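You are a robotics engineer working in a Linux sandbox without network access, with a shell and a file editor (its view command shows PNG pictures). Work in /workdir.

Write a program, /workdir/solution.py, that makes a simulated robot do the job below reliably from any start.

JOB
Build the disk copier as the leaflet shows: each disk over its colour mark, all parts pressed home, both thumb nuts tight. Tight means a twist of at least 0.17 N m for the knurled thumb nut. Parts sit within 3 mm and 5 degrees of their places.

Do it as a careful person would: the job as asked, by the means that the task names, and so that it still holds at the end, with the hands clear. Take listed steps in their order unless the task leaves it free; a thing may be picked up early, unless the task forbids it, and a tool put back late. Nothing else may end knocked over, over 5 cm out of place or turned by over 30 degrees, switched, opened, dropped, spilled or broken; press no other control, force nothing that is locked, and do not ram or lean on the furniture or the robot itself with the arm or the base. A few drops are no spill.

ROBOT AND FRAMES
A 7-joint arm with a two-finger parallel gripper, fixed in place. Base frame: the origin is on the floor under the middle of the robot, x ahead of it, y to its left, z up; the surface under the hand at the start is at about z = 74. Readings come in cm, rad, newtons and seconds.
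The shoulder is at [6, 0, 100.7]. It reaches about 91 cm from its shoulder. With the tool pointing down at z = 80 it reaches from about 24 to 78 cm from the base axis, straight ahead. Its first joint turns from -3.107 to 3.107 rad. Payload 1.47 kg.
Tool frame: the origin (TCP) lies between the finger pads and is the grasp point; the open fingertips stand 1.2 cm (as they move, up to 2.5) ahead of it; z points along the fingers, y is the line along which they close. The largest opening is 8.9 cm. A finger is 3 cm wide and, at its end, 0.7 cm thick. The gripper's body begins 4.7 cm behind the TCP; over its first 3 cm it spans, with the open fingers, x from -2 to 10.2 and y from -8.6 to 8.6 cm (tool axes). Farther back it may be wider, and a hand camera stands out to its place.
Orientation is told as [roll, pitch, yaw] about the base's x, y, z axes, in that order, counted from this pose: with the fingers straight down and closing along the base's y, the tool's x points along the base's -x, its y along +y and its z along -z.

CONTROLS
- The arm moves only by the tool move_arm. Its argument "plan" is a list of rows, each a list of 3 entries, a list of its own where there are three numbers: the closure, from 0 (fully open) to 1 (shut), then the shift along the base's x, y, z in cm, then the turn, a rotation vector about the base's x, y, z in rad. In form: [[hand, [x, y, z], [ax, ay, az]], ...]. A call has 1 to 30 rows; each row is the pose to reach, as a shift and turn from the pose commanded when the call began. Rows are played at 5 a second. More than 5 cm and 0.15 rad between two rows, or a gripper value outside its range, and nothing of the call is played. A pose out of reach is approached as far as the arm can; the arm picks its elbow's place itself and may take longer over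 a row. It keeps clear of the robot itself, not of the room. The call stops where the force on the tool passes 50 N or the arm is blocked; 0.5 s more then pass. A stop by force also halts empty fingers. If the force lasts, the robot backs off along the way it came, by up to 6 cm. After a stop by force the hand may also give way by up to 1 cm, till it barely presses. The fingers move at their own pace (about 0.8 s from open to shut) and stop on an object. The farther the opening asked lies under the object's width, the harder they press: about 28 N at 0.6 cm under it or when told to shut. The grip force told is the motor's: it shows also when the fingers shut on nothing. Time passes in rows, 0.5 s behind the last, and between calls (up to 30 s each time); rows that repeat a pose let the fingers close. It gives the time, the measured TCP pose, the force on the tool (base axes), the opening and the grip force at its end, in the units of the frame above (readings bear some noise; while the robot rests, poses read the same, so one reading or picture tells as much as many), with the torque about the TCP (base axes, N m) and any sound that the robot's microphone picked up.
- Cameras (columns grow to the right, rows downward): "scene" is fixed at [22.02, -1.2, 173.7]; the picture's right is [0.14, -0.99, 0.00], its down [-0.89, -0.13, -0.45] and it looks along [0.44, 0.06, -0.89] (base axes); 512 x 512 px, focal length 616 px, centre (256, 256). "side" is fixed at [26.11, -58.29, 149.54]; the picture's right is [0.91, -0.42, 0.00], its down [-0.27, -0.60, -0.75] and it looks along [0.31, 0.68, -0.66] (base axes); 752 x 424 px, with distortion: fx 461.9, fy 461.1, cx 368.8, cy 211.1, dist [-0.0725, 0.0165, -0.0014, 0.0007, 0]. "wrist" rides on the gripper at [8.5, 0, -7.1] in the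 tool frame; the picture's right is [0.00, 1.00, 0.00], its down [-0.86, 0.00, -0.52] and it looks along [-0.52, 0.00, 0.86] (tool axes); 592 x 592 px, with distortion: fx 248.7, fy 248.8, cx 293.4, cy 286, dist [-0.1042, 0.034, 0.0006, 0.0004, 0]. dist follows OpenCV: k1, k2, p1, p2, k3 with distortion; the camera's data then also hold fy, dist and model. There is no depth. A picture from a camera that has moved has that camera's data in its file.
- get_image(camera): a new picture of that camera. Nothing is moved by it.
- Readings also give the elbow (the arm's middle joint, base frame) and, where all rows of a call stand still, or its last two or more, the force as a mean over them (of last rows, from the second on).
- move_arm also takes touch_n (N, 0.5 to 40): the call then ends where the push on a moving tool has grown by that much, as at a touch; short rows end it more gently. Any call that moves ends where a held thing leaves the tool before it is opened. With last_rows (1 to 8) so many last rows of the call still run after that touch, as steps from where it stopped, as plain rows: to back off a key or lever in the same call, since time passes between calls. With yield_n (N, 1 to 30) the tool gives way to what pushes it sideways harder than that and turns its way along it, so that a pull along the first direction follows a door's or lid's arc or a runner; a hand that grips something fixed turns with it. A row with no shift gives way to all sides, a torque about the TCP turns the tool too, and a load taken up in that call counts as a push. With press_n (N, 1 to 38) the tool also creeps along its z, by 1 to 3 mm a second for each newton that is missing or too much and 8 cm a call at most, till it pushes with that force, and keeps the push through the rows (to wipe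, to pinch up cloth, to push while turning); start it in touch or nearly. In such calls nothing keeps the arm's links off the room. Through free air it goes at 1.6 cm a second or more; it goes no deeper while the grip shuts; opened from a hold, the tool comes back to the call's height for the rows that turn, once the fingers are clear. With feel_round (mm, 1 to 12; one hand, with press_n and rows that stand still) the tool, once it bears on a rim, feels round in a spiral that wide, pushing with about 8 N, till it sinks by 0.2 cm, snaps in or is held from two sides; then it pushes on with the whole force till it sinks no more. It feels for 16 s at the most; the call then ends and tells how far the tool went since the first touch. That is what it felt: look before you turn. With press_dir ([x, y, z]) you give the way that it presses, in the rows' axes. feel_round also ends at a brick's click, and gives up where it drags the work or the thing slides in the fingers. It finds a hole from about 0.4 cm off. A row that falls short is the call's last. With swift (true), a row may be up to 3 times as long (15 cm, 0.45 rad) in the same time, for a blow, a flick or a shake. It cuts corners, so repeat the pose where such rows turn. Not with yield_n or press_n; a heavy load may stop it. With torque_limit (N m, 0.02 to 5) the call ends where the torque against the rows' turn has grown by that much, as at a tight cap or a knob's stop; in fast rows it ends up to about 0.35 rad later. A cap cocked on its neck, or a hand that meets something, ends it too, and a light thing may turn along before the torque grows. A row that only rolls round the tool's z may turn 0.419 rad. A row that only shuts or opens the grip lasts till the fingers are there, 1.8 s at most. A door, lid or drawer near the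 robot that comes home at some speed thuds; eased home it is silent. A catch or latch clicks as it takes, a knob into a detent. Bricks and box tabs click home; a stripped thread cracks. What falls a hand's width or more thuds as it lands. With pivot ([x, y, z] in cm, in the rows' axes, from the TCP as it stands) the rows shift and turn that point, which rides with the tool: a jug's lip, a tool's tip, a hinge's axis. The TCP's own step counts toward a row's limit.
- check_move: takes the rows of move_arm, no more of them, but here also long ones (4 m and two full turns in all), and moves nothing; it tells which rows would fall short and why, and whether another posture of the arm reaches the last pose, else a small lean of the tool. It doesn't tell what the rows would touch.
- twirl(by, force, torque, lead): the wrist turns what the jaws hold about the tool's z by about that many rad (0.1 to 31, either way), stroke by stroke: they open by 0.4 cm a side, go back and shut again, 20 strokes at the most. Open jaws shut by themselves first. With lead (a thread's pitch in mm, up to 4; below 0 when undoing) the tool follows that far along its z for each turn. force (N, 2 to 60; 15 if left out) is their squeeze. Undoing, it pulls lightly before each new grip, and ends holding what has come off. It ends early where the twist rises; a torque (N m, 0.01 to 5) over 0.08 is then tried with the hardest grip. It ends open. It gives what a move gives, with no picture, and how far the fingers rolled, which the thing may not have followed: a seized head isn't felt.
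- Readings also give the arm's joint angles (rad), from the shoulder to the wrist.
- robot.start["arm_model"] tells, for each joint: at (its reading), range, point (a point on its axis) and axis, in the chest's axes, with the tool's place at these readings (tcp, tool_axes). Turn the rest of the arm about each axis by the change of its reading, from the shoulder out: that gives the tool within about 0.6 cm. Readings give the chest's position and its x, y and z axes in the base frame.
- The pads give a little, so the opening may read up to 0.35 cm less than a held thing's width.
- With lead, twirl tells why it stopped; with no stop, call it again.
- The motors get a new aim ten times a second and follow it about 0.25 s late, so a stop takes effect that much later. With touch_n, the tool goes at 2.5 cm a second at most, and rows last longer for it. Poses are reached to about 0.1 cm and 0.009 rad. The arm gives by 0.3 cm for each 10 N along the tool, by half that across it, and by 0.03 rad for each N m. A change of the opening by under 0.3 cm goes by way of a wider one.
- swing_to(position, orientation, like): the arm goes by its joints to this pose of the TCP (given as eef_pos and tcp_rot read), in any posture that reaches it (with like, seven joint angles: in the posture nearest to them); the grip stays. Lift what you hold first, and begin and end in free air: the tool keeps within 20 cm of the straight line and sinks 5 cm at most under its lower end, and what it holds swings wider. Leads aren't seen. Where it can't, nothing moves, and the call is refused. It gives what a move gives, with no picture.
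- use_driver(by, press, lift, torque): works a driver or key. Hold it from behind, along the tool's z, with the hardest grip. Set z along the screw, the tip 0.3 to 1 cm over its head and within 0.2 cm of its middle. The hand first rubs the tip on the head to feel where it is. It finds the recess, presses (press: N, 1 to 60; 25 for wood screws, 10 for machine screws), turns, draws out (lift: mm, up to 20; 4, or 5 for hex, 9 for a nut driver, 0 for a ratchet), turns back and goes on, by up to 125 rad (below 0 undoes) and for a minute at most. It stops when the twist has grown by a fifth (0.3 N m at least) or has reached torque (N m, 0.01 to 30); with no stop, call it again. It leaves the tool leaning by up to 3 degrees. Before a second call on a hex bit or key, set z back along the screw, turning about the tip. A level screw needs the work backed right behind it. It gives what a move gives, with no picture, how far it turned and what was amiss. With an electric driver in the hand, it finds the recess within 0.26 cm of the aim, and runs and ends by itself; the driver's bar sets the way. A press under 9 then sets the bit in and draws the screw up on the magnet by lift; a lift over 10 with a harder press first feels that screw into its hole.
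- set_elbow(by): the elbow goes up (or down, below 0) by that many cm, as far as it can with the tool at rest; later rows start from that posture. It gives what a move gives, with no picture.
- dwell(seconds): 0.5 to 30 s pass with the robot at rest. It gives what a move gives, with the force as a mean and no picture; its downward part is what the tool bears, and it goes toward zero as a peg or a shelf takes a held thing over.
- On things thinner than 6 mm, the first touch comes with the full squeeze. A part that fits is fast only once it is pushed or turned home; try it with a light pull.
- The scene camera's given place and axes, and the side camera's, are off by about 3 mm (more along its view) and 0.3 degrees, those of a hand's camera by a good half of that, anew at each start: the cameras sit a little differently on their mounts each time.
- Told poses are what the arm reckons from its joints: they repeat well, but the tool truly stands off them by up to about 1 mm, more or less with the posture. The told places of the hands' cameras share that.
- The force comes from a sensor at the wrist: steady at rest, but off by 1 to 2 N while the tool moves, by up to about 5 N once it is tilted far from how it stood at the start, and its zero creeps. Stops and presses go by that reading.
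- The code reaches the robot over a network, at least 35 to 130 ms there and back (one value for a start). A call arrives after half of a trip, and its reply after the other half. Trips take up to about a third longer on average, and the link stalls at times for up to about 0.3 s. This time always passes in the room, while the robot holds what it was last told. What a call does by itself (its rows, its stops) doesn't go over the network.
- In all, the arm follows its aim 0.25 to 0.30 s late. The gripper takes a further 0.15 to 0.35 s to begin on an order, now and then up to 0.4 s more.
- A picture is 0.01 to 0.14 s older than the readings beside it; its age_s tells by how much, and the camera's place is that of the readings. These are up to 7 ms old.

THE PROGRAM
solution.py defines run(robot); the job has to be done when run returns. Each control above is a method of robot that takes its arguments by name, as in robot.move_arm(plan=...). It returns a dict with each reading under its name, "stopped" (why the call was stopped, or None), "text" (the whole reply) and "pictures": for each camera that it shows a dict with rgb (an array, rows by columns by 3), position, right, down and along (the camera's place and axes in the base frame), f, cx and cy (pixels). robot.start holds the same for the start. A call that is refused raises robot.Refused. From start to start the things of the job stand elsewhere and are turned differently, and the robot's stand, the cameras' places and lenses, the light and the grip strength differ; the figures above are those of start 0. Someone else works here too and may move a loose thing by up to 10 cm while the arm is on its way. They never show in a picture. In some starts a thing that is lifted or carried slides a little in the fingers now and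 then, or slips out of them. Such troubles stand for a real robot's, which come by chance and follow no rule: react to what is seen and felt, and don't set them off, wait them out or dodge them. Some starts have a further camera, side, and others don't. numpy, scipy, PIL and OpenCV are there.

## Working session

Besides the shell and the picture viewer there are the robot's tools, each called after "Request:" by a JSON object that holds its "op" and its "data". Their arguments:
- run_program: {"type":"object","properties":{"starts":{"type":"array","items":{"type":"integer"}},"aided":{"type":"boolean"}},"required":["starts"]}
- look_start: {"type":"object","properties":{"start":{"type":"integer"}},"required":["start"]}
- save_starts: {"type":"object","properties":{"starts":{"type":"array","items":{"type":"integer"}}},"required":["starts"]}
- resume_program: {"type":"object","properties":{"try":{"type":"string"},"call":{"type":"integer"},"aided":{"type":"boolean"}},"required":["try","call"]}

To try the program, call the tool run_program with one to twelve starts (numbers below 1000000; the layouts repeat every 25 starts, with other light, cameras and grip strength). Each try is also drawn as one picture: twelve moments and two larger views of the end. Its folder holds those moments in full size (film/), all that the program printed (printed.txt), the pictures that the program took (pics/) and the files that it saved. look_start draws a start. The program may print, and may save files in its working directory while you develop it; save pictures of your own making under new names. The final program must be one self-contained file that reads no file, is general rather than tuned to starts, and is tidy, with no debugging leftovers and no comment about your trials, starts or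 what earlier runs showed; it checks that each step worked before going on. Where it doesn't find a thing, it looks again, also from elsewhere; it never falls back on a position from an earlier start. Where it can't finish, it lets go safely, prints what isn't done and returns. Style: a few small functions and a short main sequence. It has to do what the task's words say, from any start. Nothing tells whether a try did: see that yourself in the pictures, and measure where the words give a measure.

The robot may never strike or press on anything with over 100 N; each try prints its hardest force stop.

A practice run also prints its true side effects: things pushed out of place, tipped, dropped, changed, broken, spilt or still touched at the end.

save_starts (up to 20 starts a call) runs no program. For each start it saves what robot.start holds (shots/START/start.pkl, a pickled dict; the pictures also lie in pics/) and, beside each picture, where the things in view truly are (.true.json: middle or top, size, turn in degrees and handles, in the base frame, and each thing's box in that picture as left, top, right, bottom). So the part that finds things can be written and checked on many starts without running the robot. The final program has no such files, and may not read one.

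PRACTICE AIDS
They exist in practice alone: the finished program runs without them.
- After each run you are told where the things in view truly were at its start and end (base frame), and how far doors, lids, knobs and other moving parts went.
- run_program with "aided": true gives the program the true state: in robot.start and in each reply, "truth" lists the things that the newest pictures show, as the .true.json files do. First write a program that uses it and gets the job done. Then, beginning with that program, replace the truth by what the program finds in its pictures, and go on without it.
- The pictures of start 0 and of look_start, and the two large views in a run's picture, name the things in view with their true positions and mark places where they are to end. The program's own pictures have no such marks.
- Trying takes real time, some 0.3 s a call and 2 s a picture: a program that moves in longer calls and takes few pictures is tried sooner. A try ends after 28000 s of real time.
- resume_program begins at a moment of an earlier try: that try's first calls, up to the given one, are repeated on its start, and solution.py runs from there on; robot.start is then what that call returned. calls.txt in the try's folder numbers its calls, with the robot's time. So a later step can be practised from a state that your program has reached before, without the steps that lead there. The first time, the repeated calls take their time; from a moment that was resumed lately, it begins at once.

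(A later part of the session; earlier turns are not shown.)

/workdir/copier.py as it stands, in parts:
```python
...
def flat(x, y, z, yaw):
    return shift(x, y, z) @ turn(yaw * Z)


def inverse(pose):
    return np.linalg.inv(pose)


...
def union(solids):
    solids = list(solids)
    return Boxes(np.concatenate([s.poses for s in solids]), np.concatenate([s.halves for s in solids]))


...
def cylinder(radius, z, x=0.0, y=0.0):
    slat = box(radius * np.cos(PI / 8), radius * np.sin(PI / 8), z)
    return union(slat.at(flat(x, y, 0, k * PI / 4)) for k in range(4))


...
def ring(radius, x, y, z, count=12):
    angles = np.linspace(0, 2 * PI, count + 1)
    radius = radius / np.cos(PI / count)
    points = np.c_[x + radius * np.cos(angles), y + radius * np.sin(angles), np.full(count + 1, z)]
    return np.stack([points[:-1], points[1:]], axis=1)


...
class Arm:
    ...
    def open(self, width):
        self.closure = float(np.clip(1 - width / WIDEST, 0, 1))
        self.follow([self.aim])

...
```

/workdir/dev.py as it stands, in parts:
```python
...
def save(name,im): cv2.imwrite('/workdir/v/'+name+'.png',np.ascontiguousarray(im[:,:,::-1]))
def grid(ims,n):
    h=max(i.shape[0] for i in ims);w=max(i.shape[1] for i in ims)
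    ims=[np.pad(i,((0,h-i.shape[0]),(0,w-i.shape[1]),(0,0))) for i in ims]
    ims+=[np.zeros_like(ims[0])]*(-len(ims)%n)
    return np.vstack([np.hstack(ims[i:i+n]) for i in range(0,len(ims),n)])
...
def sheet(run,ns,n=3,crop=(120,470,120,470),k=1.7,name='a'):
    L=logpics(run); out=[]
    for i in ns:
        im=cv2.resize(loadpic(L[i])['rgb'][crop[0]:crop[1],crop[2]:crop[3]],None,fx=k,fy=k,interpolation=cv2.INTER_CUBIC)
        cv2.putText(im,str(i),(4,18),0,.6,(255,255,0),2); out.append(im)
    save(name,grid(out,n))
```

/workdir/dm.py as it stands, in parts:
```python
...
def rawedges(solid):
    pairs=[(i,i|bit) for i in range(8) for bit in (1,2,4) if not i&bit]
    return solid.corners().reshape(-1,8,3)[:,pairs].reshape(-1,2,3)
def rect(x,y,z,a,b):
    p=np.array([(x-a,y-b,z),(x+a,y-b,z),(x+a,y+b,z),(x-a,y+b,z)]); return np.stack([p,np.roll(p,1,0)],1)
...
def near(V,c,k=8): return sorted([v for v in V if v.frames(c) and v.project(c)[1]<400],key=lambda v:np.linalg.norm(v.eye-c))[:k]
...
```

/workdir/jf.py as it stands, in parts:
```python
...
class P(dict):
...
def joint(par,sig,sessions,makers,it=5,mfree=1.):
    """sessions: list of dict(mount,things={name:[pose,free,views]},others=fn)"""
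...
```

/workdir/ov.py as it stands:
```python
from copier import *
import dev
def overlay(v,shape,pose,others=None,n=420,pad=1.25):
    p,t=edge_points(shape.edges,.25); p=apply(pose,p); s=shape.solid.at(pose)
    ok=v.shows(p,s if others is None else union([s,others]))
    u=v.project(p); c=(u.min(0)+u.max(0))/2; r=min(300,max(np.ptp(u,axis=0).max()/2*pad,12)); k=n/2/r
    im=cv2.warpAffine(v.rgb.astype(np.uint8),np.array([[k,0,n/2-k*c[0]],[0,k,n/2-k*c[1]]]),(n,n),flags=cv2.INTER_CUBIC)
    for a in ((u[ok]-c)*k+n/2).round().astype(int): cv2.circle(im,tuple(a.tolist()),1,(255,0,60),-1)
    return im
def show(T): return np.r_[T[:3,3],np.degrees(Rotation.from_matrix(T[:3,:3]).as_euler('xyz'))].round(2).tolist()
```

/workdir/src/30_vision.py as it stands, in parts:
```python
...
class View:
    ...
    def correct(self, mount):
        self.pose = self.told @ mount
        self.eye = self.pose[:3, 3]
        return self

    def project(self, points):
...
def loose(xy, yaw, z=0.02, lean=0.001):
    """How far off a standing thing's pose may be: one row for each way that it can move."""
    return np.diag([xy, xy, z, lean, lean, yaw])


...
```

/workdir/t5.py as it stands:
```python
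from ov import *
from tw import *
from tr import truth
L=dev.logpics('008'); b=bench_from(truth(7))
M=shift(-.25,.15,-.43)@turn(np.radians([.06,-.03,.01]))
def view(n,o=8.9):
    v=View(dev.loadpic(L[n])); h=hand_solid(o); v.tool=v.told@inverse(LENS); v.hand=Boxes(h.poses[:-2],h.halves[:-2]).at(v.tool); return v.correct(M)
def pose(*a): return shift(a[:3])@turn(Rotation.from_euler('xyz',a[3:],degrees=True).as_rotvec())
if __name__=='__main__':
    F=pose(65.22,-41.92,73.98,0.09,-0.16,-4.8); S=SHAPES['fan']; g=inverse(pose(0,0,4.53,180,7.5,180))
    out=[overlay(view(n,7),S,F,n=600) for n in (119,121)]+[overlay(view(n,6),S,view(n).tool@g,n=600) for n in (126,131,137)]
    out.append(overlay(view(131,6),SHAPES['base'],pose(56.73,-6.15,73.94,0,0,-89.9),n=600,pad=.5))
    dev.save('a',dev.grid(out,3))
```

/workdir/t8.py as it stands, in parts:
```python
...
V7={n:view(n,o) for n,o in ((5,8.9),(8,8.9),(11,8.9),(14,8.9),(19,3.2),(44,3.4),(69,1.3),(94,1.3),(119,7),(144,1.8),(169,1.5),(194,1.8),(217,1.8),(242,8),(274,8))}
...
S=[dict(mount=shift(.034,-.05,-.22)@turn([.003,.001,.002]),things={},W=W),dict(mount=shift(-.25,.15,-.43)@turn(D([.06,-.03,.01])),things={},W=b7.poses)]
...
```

```bash
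cd /workdir; cat > t9.py <<'EOF'
from t8 import *
par=dict(bx=12.98,by=4.98,bz=2.42,mx=-5.05,mp=1.7,my=-4.68,mhx=.52,mhy=.36,mz=2.45,tx=-5.05,tp=1.7,ty=-.71,tz=3.0,thx=.13,thy=1.53,sx=-.79,sy=3.77,shx=5.22,shy=.21,sz=2.45,px=12.0,pr=.6,pz=14.6,qr=.15,qz=15.9,
 cz=2.95,chx=.42,chy=3.1,cy=0.)
rims={'k':(9.8,2.8,3.0,1.5,1.5),'p':(9.8,-2.8,3.0,1.4,1.8),'m1':(7.5,0,3.15,.39,3.7),'m2':(5.6,0,3.15,.39,3.7),'f':(-7.6,0,3.6,1.0,3.32),'d':(-10,0,3.72,.48,3.45),'s':(-11.55,-3.47,3.25,.47,.9)}
for k,r in rims.items():
    for a,v in zip(('x','y','z','a','b'),r): par[k+'_'+a]=v
sig={k:.2 for k in par}; sig['mp']=sig['tp']=.02; sig['qz']=.001
for k in ('k_x','p_x','m1_x','m2_x','k_y','p_y','m1_y','m2_y'): sig[k]=0
def base(p):
    e=[rawedges(box(p.bx,p.by,(0,p.bz)))]
    e+=[rect(p.mx+k*p.mp,p.my,p.mz,p.mhx,p.mhy) for k in range(6)]+[rect(p.tx+k*p.tp,p.ty,p.tz,p.thx,p.thy) for k in range(6)]
    e+=[rect(p.sx,s*p.sy,p.sz,p.shx,p.shy) for s in(-1,1)]
    e+=[rect(*(p[k+'_'+a] for a in ('x','y','z','a','b'))) for k in rims]
    e+=[ring(r,s*p.px,0,z) for s in(-1,1) for r,z in((p.pr,p.pz),(p.qr,p.qz))]
    so=[box(p.bx-.03,p.by-.03,(0,min(p.bz,p.mz,p.sz)-.03))]+[box((p[k+'_x']-p[k+'_a'],p[k+'_x']+p[k+'_a']),(p[k+'_y']-p[k+'_b'],p[k+'_y']+p[k+'_b']),(0,p[k+'_z'])) for k in rims]+[cylinder(r,(0,z),s*p.px) for s in(-1,1) for r,z in((p.pr,p.pz),(.25,p.qz-.15))]
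    return Shape(union(so),np.concatenate(e))
for k in ('cz','chx','chy','cy'): del par[k]
known=('base','fan','power module','top bar','back wall','front wall','dust filter','inner memory','outer memory','yellow disk','orange disk','red disk','boot stick')
mk={n:(lambda p,n=n:SHAPES[n]) for n in SHAPES}; mk['base']=base
S2=[{**s,'things':{k:v for k,v in s['things'].items() if k in known}} for s in S]
joint(par,sig,S2,mk,it=7)
print({k:round(float(v),3) for k,v in par.items()})
for s in S2: print(show(s['things']['base'][0]))
pickle.dump((par,[(s['mount'],{k:v[0] for k,v in s['things'].items()}) for s in S2]),open('j0.pkl','wb'))
T,_,vs=S2[0]['things']['base']
dev.save('a',dev.grid([overlay(vs[i],base(P(par)),T,n=950,pad=.75) for i in (0,2,5,9)],2))
EOF
time python t9.py
```

```text
share 0.736 42257 [[0.04, -0.03, -0.28, 0.14, 0.04, 0.14], [-0.25, 0.17, -0.55, -0.01, -0.01, -0.06]]
share 0.744 42185 [[0.04, -0.03, -0.29, 0.14, 0.04, 0.14], [-0.25, 0.17, -0.56, -0.02, -0.01, -0.05]]
share 0.745 42188 [[0.04, -0.03, -0.29, 0.14, 0.04, 0.15], [-0.25, 0.17, -0.56, -0.02, -0.01, -0.05]]
share 0.746 42198 [[0.04, -0.03, -0.29, 0.14, 0.05, 0.15], [-0.25, 0.17, -0.56, -0.02, -0.01, -0.05]]
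share 0.746 42202 [[0.04, -0.03, -0.29, 0.14, 0.05, 0.15], [-0.25, 0.17, -0.56, -0.02, -0.01, -0.05]]
share 0.746 42207 [[0.04, -0.03, -0.29, 0.14, 0.05, 0.15], [-0.25, 0.17, -0.56, -0.02, -0.01, -0.05]]
share 0.746 42207 [[0.04, -0.03, -0.29, 0.14, 0.05, 0.15], [-0.25, 0.17, -0.56, -0.03, -0.01, -0.05]]
{'bx': 12.907, 'by': 4.952, 'bz': 2.45, 'mx': -5.032, 'mp': 1.704, 'my': -4.676, 'mhx': 0.503, 'mhy': 0.368, 'mz': 2.485, 'tx': -5.039, 'tp': 1.707, 'ty': -0.702, 'tz': 3.045, 'thx': 0.108, 'thy': 1.508, 'sx': -0.766, 'sy': 3.774, 'shx': 5.251, 'shy': 0.222, 'sz': 2.492, 'px': 11.983, 'pr': 0.595, 'pz': 14.668, 'qr': 0.146, 'qz': 15.9, 'k_x': 9.8, 'k_y': 2.8, 'k_z': 3.093, 'k_a': 1.482, 'k_b': 1.488, 'p_x': 9.8, 'p_y': -2.8, 'p_z': 3.065, 'p_a': 1.401, 'p_b': 1.79, 'm1_x': 7.5, 'm1_y': 0.0, 'm1_z': 3.186, 'm1_a': 0.369, 'm1_b': 3.684, 'm2_x': 5.6, 'm2_y': 0.0, 'm2_z': 3.138, 'm2_a': 0.376, 'm2_b': 3.693, 'f_x': -7.523, 'f_y': -0.006, 'f_z': 3.647, 'f_a': 0.972, 'f_b': 3.306, 'd_x': -9.891, 'd_y': -0.004, 'd_z': 3.825, 'd_a': 0.485, 'd_b': 3.408, 's_x': -11.482, 's_y': -3.437, 's_z': 3.288, 's_a': 0.462, 's_b': 0.895}
[63.88, 3.52, 74.0, 0.0, -0.0, -90.63]
[56.83, -5.92, 74.0, 0.0, -0.0, -89.86]
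real	0m52.641s
user	1m10.197s
sys	0m3.942s
```

View /workdir/v/a.png

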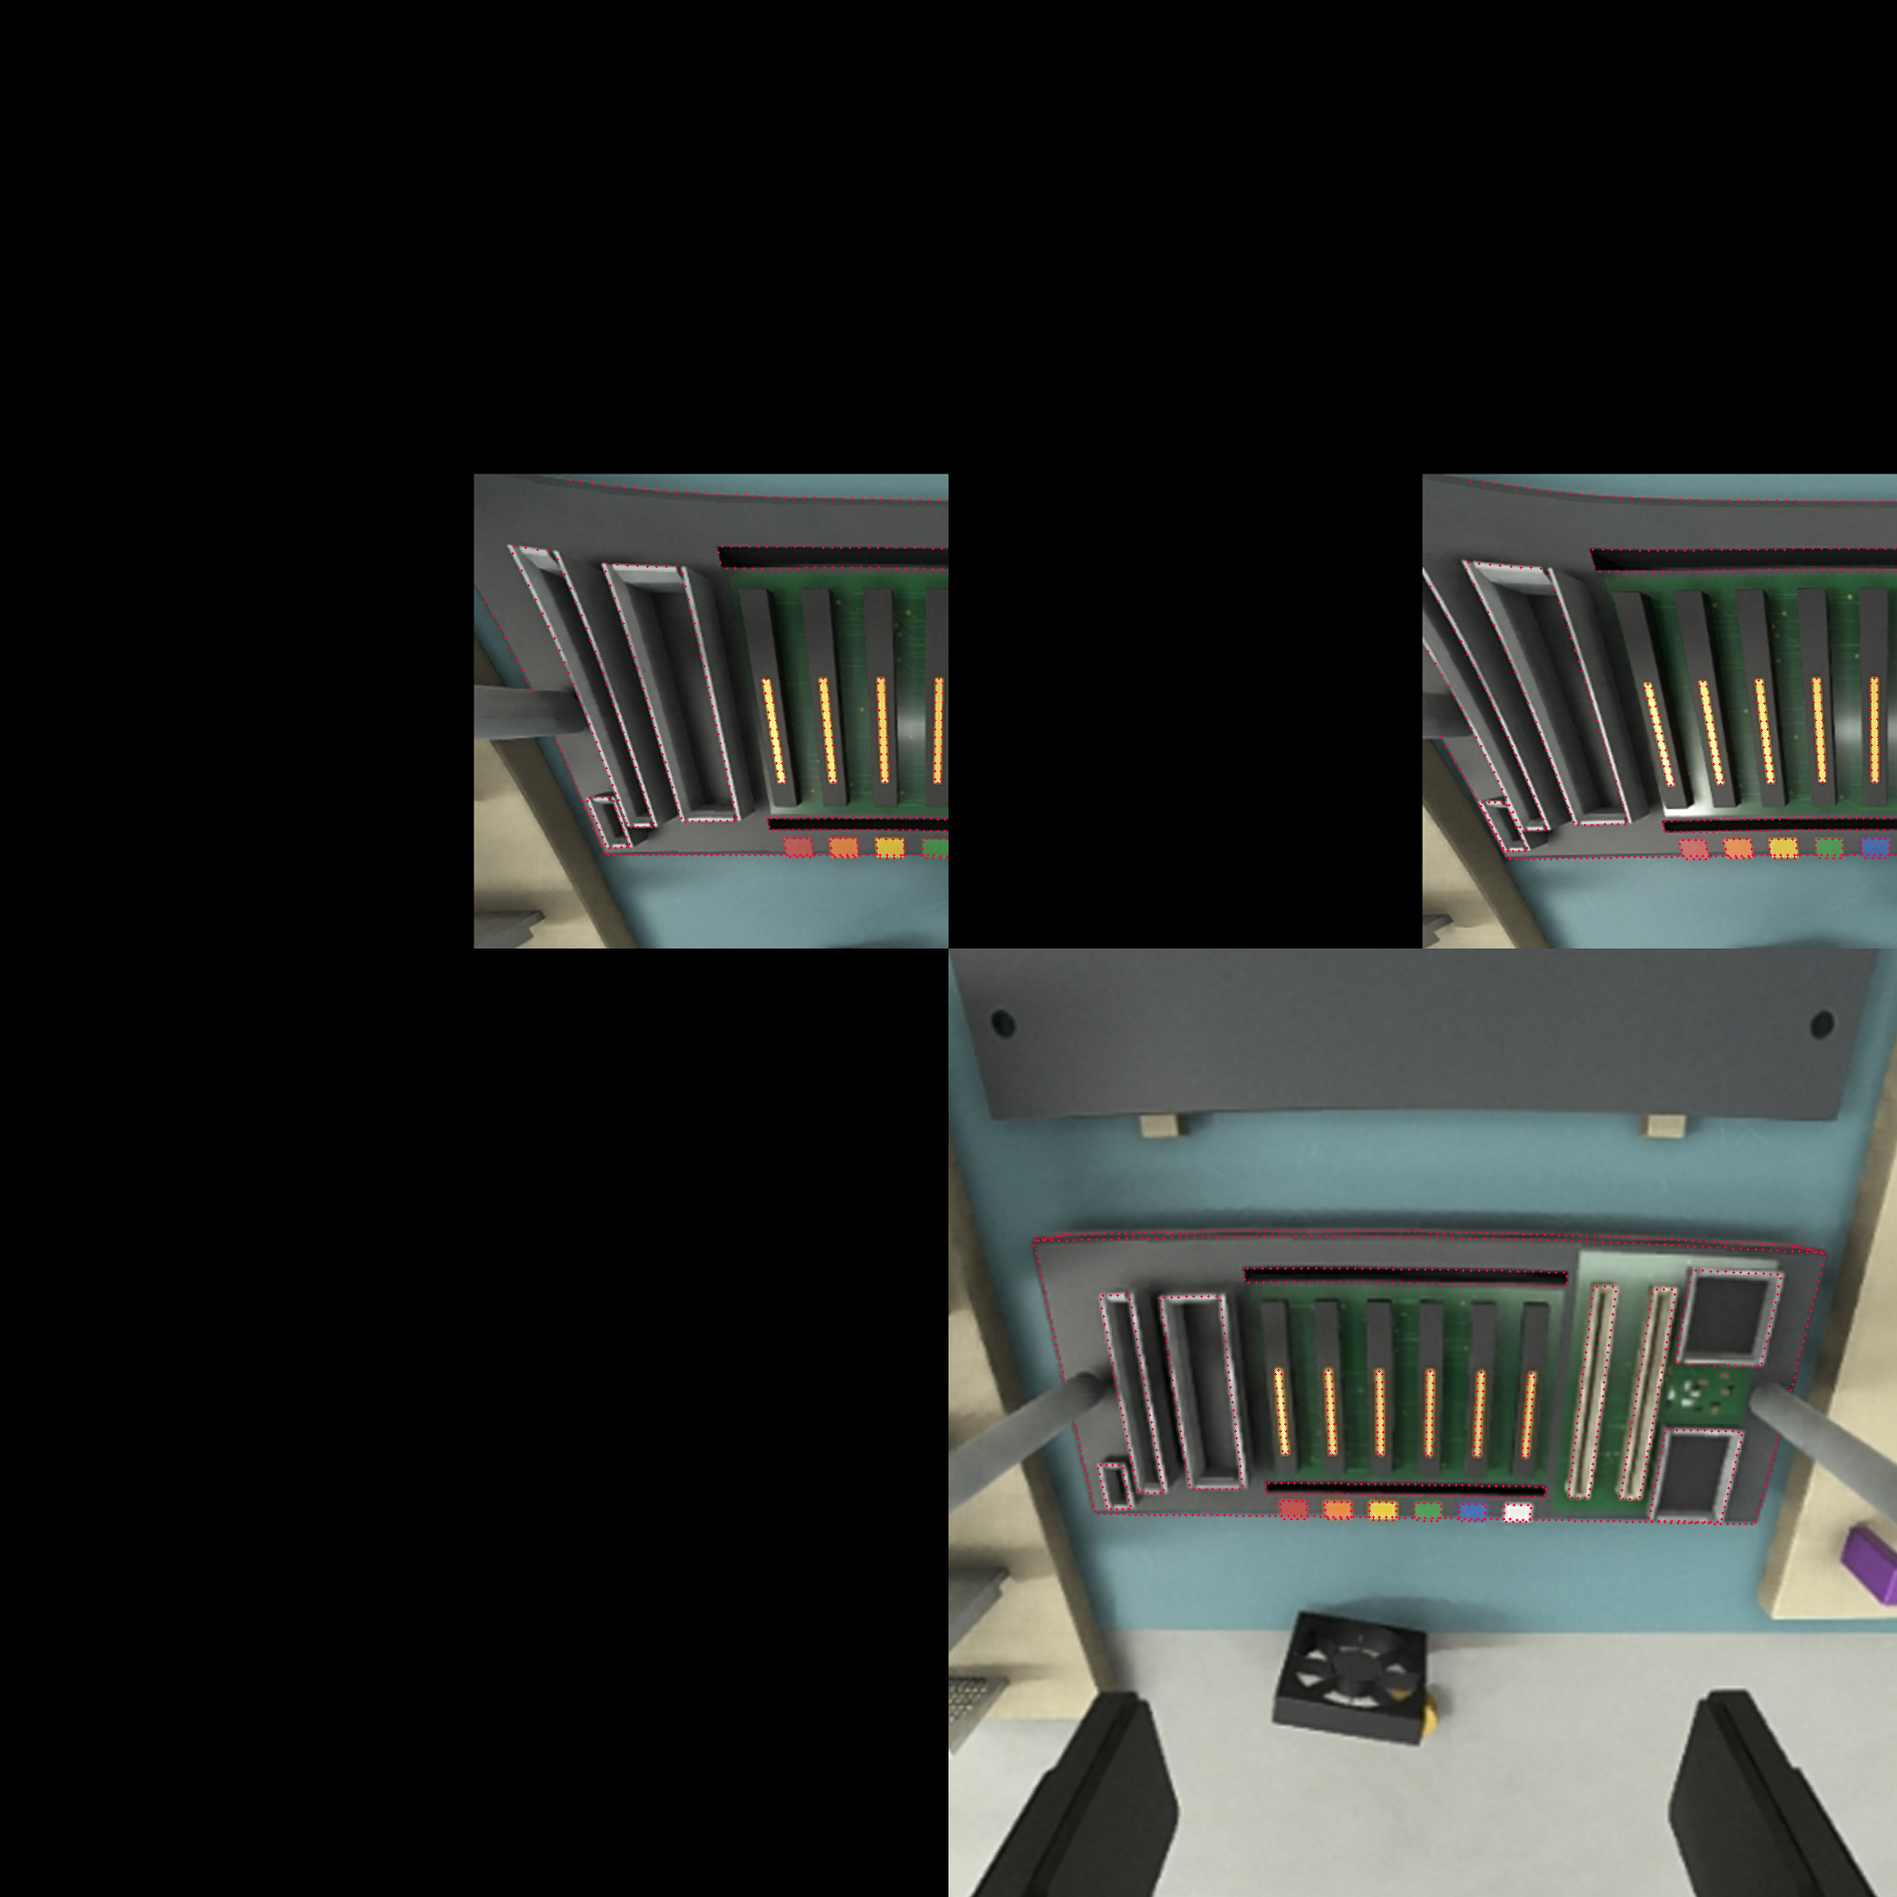

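```bash
cd /workdir; sed -i 's/c=(u.min(0)+u.max(0))\/2; r=min(300,max(np.ptp(u,axis=0).max()/w=u[v.frames(p)] if v.frames(p).any() else u; c=(w.min(0)+w.max(0))\/2; r=min(300,max(np.ptp(w,axis=0).max()/' ov.py
cat > t10.py <<'EOF'
from t8 import *
par0,ss=pickle.load(open('j0.pkl','rb'))
for s,(m,_) in zip(S,ss): s['mount']=m
for v in V7.values(): v.correct(S[1]['mount'])
for v in V: v.correct(S[0]['mount'])
def onz(v,uv,z):
    from scipy.optimize import least_squares
    return least_squares(lambda x:v.project(np.r_[x,z])-uv,v.eye[:2]).x
# nuts of start 7 from gold blobs
for k in (5,11):
    v=V7[k]; h=cv2.cvtColor(v.rgb.astype(np.uint8),cv2.COLOR_RGB2HSV); m=((h[...,0]>18)&(h[...,0]<36)&(h[...,1]>110)).astype(np.uint8)
    n,l,st,c=cv2.connectedComponentsWithStats(m)
    for a,b in zip(st[1:],c[1:]):
        if a[4]>120: print(k,a[4],onz(v,b,74.8).round(1),onz(v,b,76.6).round(1))
EOF
python t10.py; python -c "
import dev; dev.sheet('008',[156,194,201,205,217,230],n=3,crop=(180,440,170,430),k=2.5)"
```

```text
5 314 [42.5  1.1] [42.6  0.2]
5 346 [ 60.6 -23.2] [ 59.5 -22.6]
5 302 [65.  -5.7] [63.6 -6.1]
5 689 [80.  21.8] [77.7 19.6]
11 3118 [71.5 21.4] [71.5 19.5]
11 416 [64.7 -5.7] [65.2 -5.9]
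11 382 [ 58.9 -23.6] [ 59.8 -22.6]
11 129 [42.7  1.2] [44.6  0.6]
```

View /workdir/v/a.png

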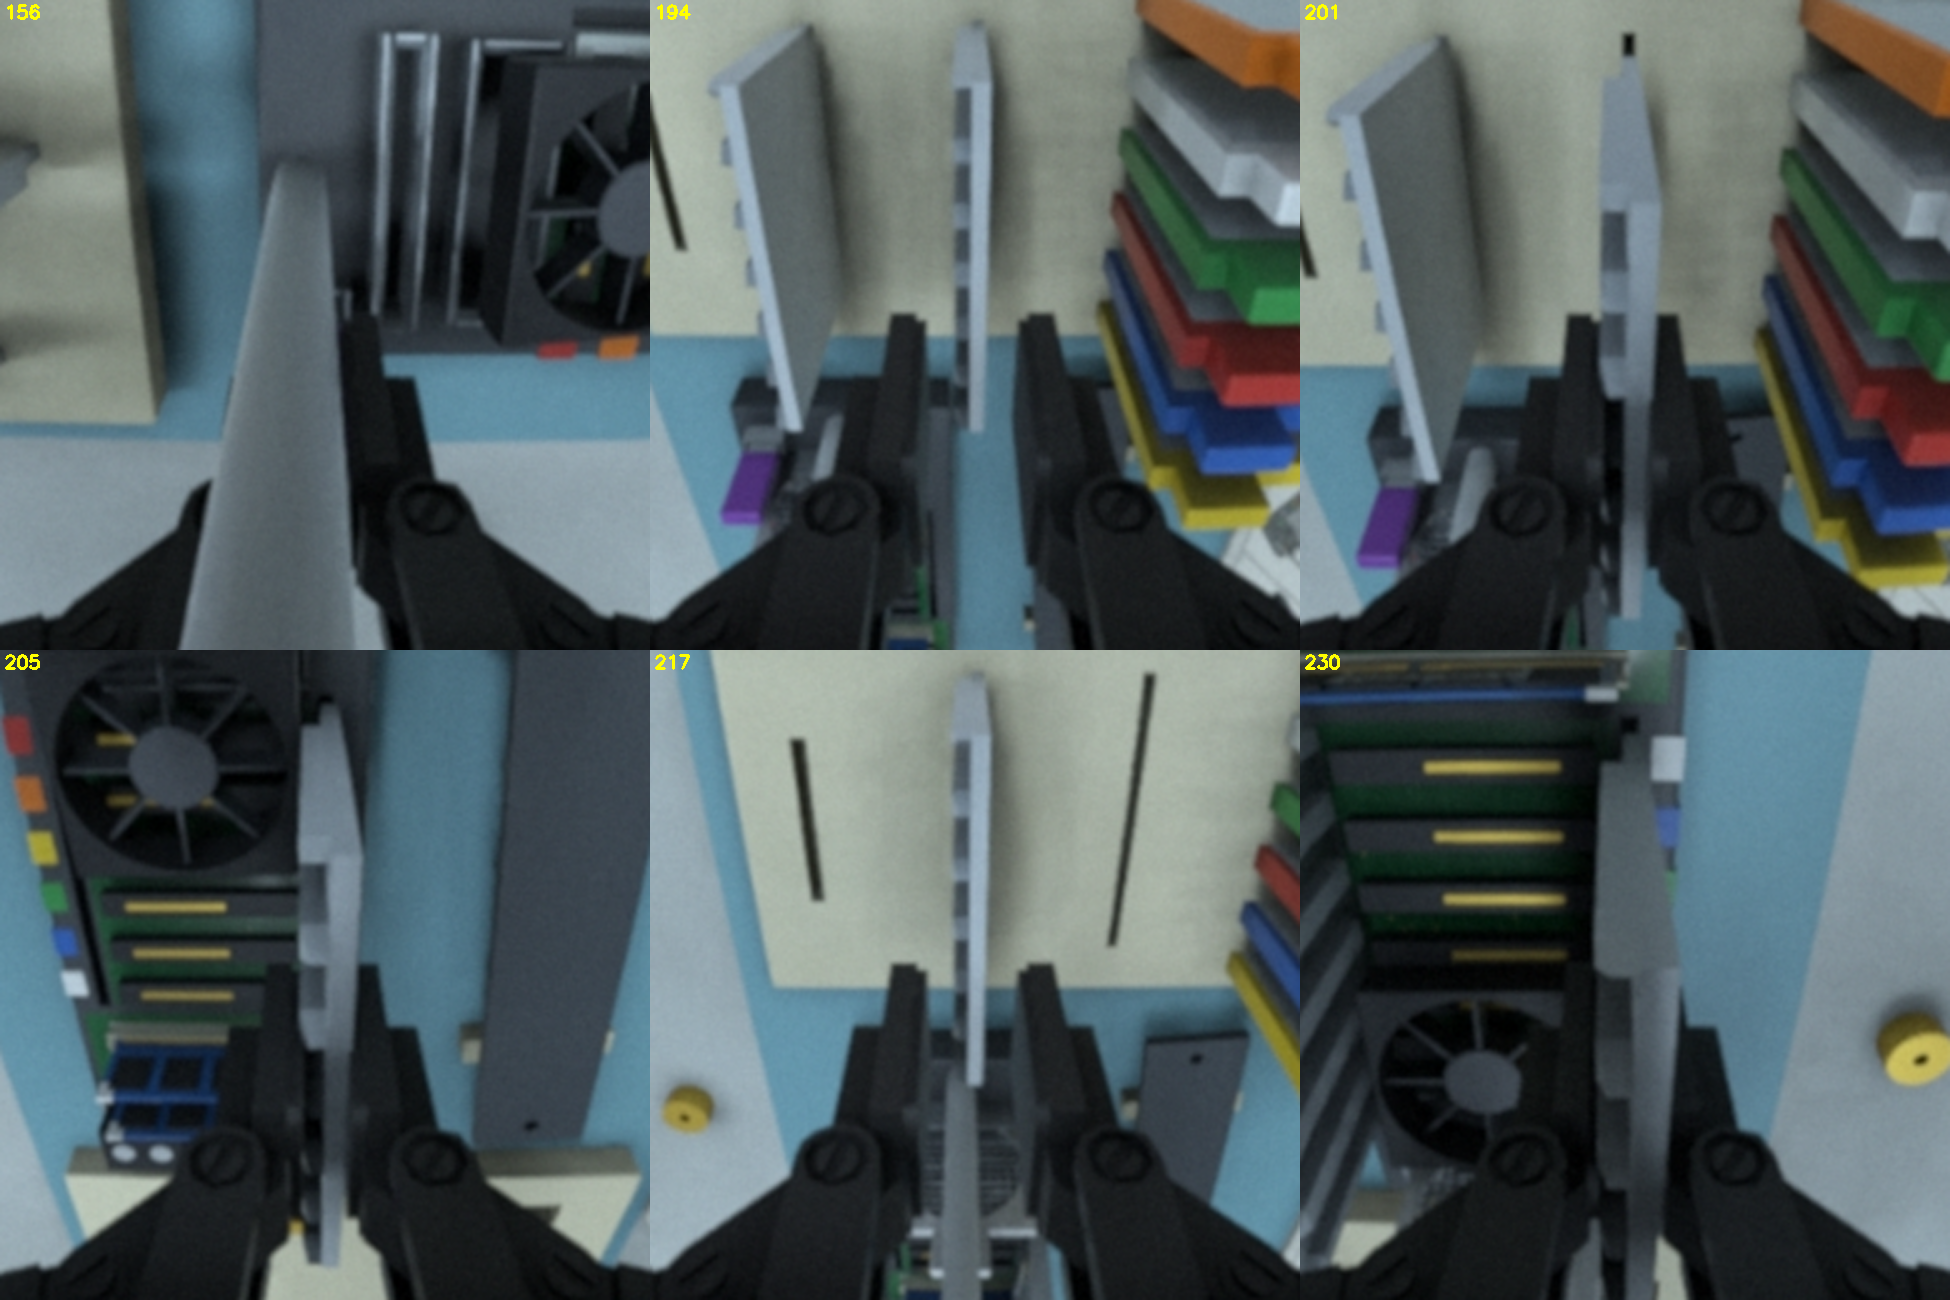

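```bash
cd /workdir; cat > t11.py <<'EOF'
from t8 import *
par0,ss=pickle.load(open('j0.pkl','rb'))
for s,(m,_) in zip(S,ss): s['mount']=m
for v in V7.values(): v.correct(S[1]['mount'])
for v in V: v.correct(S[0]['mount'])
fr=np.array([.3,.3,1e-4,1e-5,1e-5,1e-5])
for si,nm,T in ((0,'nut#1',flat(56.6,-25.4,75.8,0)),(0,'nut#2',flat(46.7,7,74,0)),(1,'nut#1',flat(42.55,1.1,74,0)),(1,'nut#2',flat(59.6,-22.6,75.8,0))):
    vs=near(V if si==0 else list(V7.values()),T[:3,3],6); m=fit(SHAPES['left nut'],T,vs,S[si]['others']('x'),loose(.5,.001,.001,.0001)); S[si]['things'][nm]=[m.pose,fr,vs]
# wall in hand
for k,(n,z,fl) in enumerate(((201,8.71,180),(205,8.71,180),(224,6.11,180))):
    v=view(n,.83); S[1]['things'][f'wall#h{k}']=[v.tool@inverse(pose(0,-.2,z,180,0,180)),np.array([.02,.02,.02,.001,.001,.001]),[v]]
par=dict(nr=1.25,nh=1.0,hr=.26,wx=5.2,wy=.2,wz=8.8,wr=.6,w0=1.5,w1=8.3,dt=.48,dw=3.5,dh=10,d0=-2.9,d1=-.6,dz=11.5,lw=3.15,l0=.3,l1=9.2,pw=2.6,p0=2.3,p1=8.4,
  ft=.25,fw=3.1,fh=6.2,f0=1.1,fz=7.8,fr=2.7,fc=3.1,st=.4,sw=.85,sz=4.5,s0=1.0,mt=.06,mw=3.4,mh=3,ct=.15,c0=.9,c1=2.6,cw=.7,ca=.83,cb=2.5,
  pr=.42,py=.7,rx=7.3,ry=13.4,rz=1.8,tx=-4.4,ty=7,ta=.8,tb=3.05,bx=13.1,by=2.4,br=.35,bh=12)
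sig={k:.15 for k in par}
def ringx(r,x,y,z,n=16): return ring(r,0,0,x,n)[...,[2,0,1]]+(0,y,z)
def nut(p): return Shape(cylinder(p.nr,(0,p.nh)),np.concatenate([ring(r,0,0,z,n) for z in (0,p.nh) for r,n in((p.nr,16),(p.hr,8))]))
def wall(p):
    pl=box(p.wx,p.wy,(0,p.wz)); ribs=[box((max(x-.3,-p.wx),min(x+.3,p.wx)),(-p.wr,-p.wy),(p.w0,p.w1)) for x in np.arange(-3,4)*1.7]
    return Shape(union([pl]+ribs),np.concatenate([rawedges(pl)]+[rawedges(r) for r in ribs]))
def rx(x,a,z0,z1): return rect(0,(z0+z1)/2,x,a,(z1-z0)/2)[...,[2,0,1]]
def tab(t,w,h,a,b,z,pr):
    path=[(-w,0),(-w,h),(a,h),(a,z),(b,z),(b,h),(w,h),(w,0)]; A,B=(np.c_[np.full(8,s*t),path] for s in(-1,1))
    return Shape(union([box(t,w,(0,h)),box(t,(a,b),(h,z))]),np.concatenate([np.stack(q,1) for q in((A,B),(A,np.roll(A,1,0)),(B,np.roll(B,1,0)))]+pr))
def disk(p): return tab(p.dt,p.dw,p.dh,p.d0,p.d1,p.dz,[rx(s*p.dt,p.lw,p.l0,p.l1) for s in(-1,1)]+[rx(p.dt,p.pw,p.p0,p.p1)])
def filt(p): return tab(p.ft,p.fw,p.fh,-p.f0,p.f0,p.fz,[ringx(p.fr,s*p.ft,0,p.fc) for s in(-1,1)])
def stick(p): b=box(p.st,p.sw,(p.s0,p.sz)); return Shape(b,rawedges(b))
def mem(p):
    c=[box(p.mt,p.mw,(0,p.mh))]+[box(p.ct,(y-p.cw,y+p.cw),(p.c0,p.c1)) for y in(-p.cb,-p.ca,p.ca,p.cb)]; return Shape(union(c),rawedges(union(c)))
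def power(p): b=box(1.1,1.5,(0,1.8)); return Shape(b,np.concatenate([rawedges(b)]+[ring(p.pr,0,s*p.py,1.8,10) for s in(-1,1)]))
def rack(p): b=box(p.rx,p.ry,(0,p.rz)); return Shape(b,rawedges(b))
def tray(p): b=box(p.rx,p.ry,(0,p.rz)); return Shape(b,np.concatenate([rawedges(b),rect(p.tx,p.ty,p.rz,p.ta,p.tb)]))
def bar(p): b=box(p.bx,p.by,(0,.6)); return Shape(b,np.concatenate([rawedges(b)]+[ring(p.br,s*p.bh,0,.6,8) for s in(-1,1)]))
mk={'nut':nut,'wall':wall,'back wall':wall,'front wall':wall,'dust filter':filt,'boot stick':stick,'inner memory':mem,'outer memory':mem,'power module':power,'rack':rack,'tray':tray,'top bar':bar,**{c+' disk':disk for c in DISK_COLOURS}}
S2=[{**s,'things':{k:v for k,v in s['things'].items() if k.split('#')[0] in mk}} for s in S]
joint(par,sig,S2,mk,it=5,mfree=1e-4)
print({k:round(float(v),2) for k,v in par.items()})
for s in S2:
    t=s['things']
    for k,v in t.items():
        h=SLOTS[k][0] if k in SLOTS else 'rack' if 'disk' in k else None
        print(k,show(inverse(t[h][0])@v[0] if h else v[0]))
out=[]
for si,k,i in ((0,'nut#1',0),(0,'nut#2',0),(1,'wall#h0',0),(0,'front wall',1),(0,'yellow disk',1),(0,'dust filter',0),(0,'boot stick',0),(0,'inner memory',0),(0,'inner memory',2)):
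    T,_,vs=S2[si]['things'][k]; out.append(overlay(vs[i],mk[k.split('#')[0]](P(par)),T,S[si]['others'](k),n=560))
dev.save('a',dev.grid(out,3))
EOF
time python t11.py
```

```text
share 0.722 44827 [[0.04, -0.03, -0.29, 0.14, 0.05, 0.15], [-0.25, 0.17, -0.56, -0.03, -0.01, -0.05]]
share 0.733 45085 [[0.04, -0.03, -0.29, 0.14, 0.05, 0.15], [-0.25, 0.17, -0.56, -0.03, -0.01, -0.05]]
share 0.732 45757 [[0.04, -0.03, -0.29, 0.14, 0.05, 0.15], [-0.25, 0.17, -0.56, -0.03, -0.01, -0.05]]
share 0.733 45786 [[0.04, -0.03, -0.29, 0.14, 0.05, 0.15], [-0.25, 0.17, -0.56, -0.03, -0.01, -0.05]]
share 0.734 45874 [[0.04, -0.03, -0.29, 0.14, 0.05, 0.15], [-0.25, 0.17, -0.56, -0.03, -0.01, -0.05]]
{'nr': 1.2, 'nh': 1.18, 'hr': 0.27, 'wx': 5.18, 'wy': 0.2, 'wz': 8.81, 'wr': 0.66, 'w0': 1.62, 'w1': 8.25, 'dt': 0.47, 'dw': 3.5, 'dh': 9.99, 'd0': -2.86, 'd1': -0.56, 'dz': 11.45, 'lw': 3.09, 'l0': 0.3, 'l1': 9.3, 'pw': 2.6, 'p0': 2.55, 'p1': 8.46, 'ft': 0.22, 'fw': 3.06, 'fh': 6.17, 'f0': 1.06, 'fz': 7.77, 'fr': 2.67, 'fc': 3.0, 'st': 0.38, 'sw': 0.81, 'sz': 4.43, 's0': 1.14, 'mt': 0.0, 'mw': 3.42, 'mh': 3.0, 'ct': 0.14, 'c0': 0.9, 'c1': 2.78, 'cw': 0.66, 'ca': 0.83, 'cb': 2.47, 'pr': 0.39, 'py': 0.7, 'rx': 7.34, 'ry': 13.45, 'rz': 1.73, 'tx': -4.5, 'ty': 7.02, 'ta': 0.79, 'tb': 3.07, 'bx': 13.11, 'by': 2.38, 'br': 0.33, 'bh': 12.0}
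rack [60.92, 26.74, 74.0, 0.0, 0.0, -88.57]
tray [67.34, -18.65, 74.0, 0.0, -0.0, -88.98]
top bar [74.78, 4.04, 75.2, -0.0, -0.0, -89.99]
power module [73.99, -28.86, 74.0, 0.0, 0.0, 72.78]
back wall [-0.03, 0.51, 0.4, 0.89, 0.23, 0.05]
front wall [0.01, -4.97, 0.4, 0.98, 0.01, 0.03]
dust filter [0.02, -10.97, 0.4, -0.06, -0.34, 90.09]
boot stick [-4.98, -9.48, 1.0, 0.09, -0.2, -0.75]
inner memory [0.52, 6.99, 0.8, -0.16, -0.51, 0.08]
outer memory [4.47, 7.03, 0.8, 0.32, 0.43, 0.47]
orange disk [-5.81, 8.87, 0.4, -0.49, -1.06, -0.27]
white disk [-3.52, 8.95, 0.4, -0.05, -0.3, -0.36]
green disk [-1.13, 8.94, 0.4, -0.23, -0.3, -0.29]
red disk [1.18, 9.07, 0.4, 0.44, 0.13, -0.24]
blue disk [3.6, 8.97, 0.4, -0.02, 0.1, -0.3]
yellow disk [6.02, 8.95, 0.4, -0.03, -0.11, -0.15]
nut#1 [57.45, -25.44, 75.8, 0.0, -0.0, -0.0]
nut#2 [46.9, 6.56, 74.0, -0.0, 0.0, -0.0]
top bar [68.61, -5.83, 75.2, 0.0, 0.0, -85.14]
rack [62.32, 17.66, 74.0, 0.0, -0.0, -90.01]
tray [62.33, -28.83, 74.0, -0.0, -0.0, -90.22]
back wall [-0.01, 0.52, 0.4, 0.96, -0.01, 0.02]
front wall [-0.02, -4.99, 0.4, 0.88, 0.09, 0.04]
dust filter [-0.03, -10.99, 0.4, 0.15, -0.09, 90.1]
boot stick [-4.97, -9.51, 1.0, 0.17, -0.07, -1.11]
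inner memory [0.46, 7.02, 0.8, 0.37, -0.59, -0.09]
outer memory [4.38, 7.02, 0.8, 0.09, 0.23, 0.19]
orange disk [-5.99, 9.0, 0.4, 0.17, -0.07, -0.21]
white disk [-3.61, 9.0, 0.4, 0.14, -0.01, -0.03]
green disk [-1.18, 8.99, 0.4, 0.12, -0.16, -0.06]
red disk [1.23, 9.01, 0.4, 0.21, -0.25, -0.1]
blue disk [3.63, 9.01, 0.4, 0.16, -0.24, -0.11]
yellow disk [6.01, 9.01, 0.4, 0.13, -0.13, 0.16]
power module [48.43, -8.63, 74.0, 0.0, 0.0, -26.43]
nut#1 [42.52, 1.25, 74.0, 0.0, 0.0, -0.0]
nut#2 [59.64, -22.64, 75.8, -0.0, -0.0, 0.0]
wall#h0 [62.73, 17.77, 78.35, 0.33, 0.05, -90.27]
wall#h1 [60.54, -5.4, 76.71, -0.03, -0.19, -89.81]
wall#h2 [57.24, 17.76, 78.34, 0.3, 0.02, -90.55]
real	1m49.196s
user	1m23.744s
sys	0m5.569s
```

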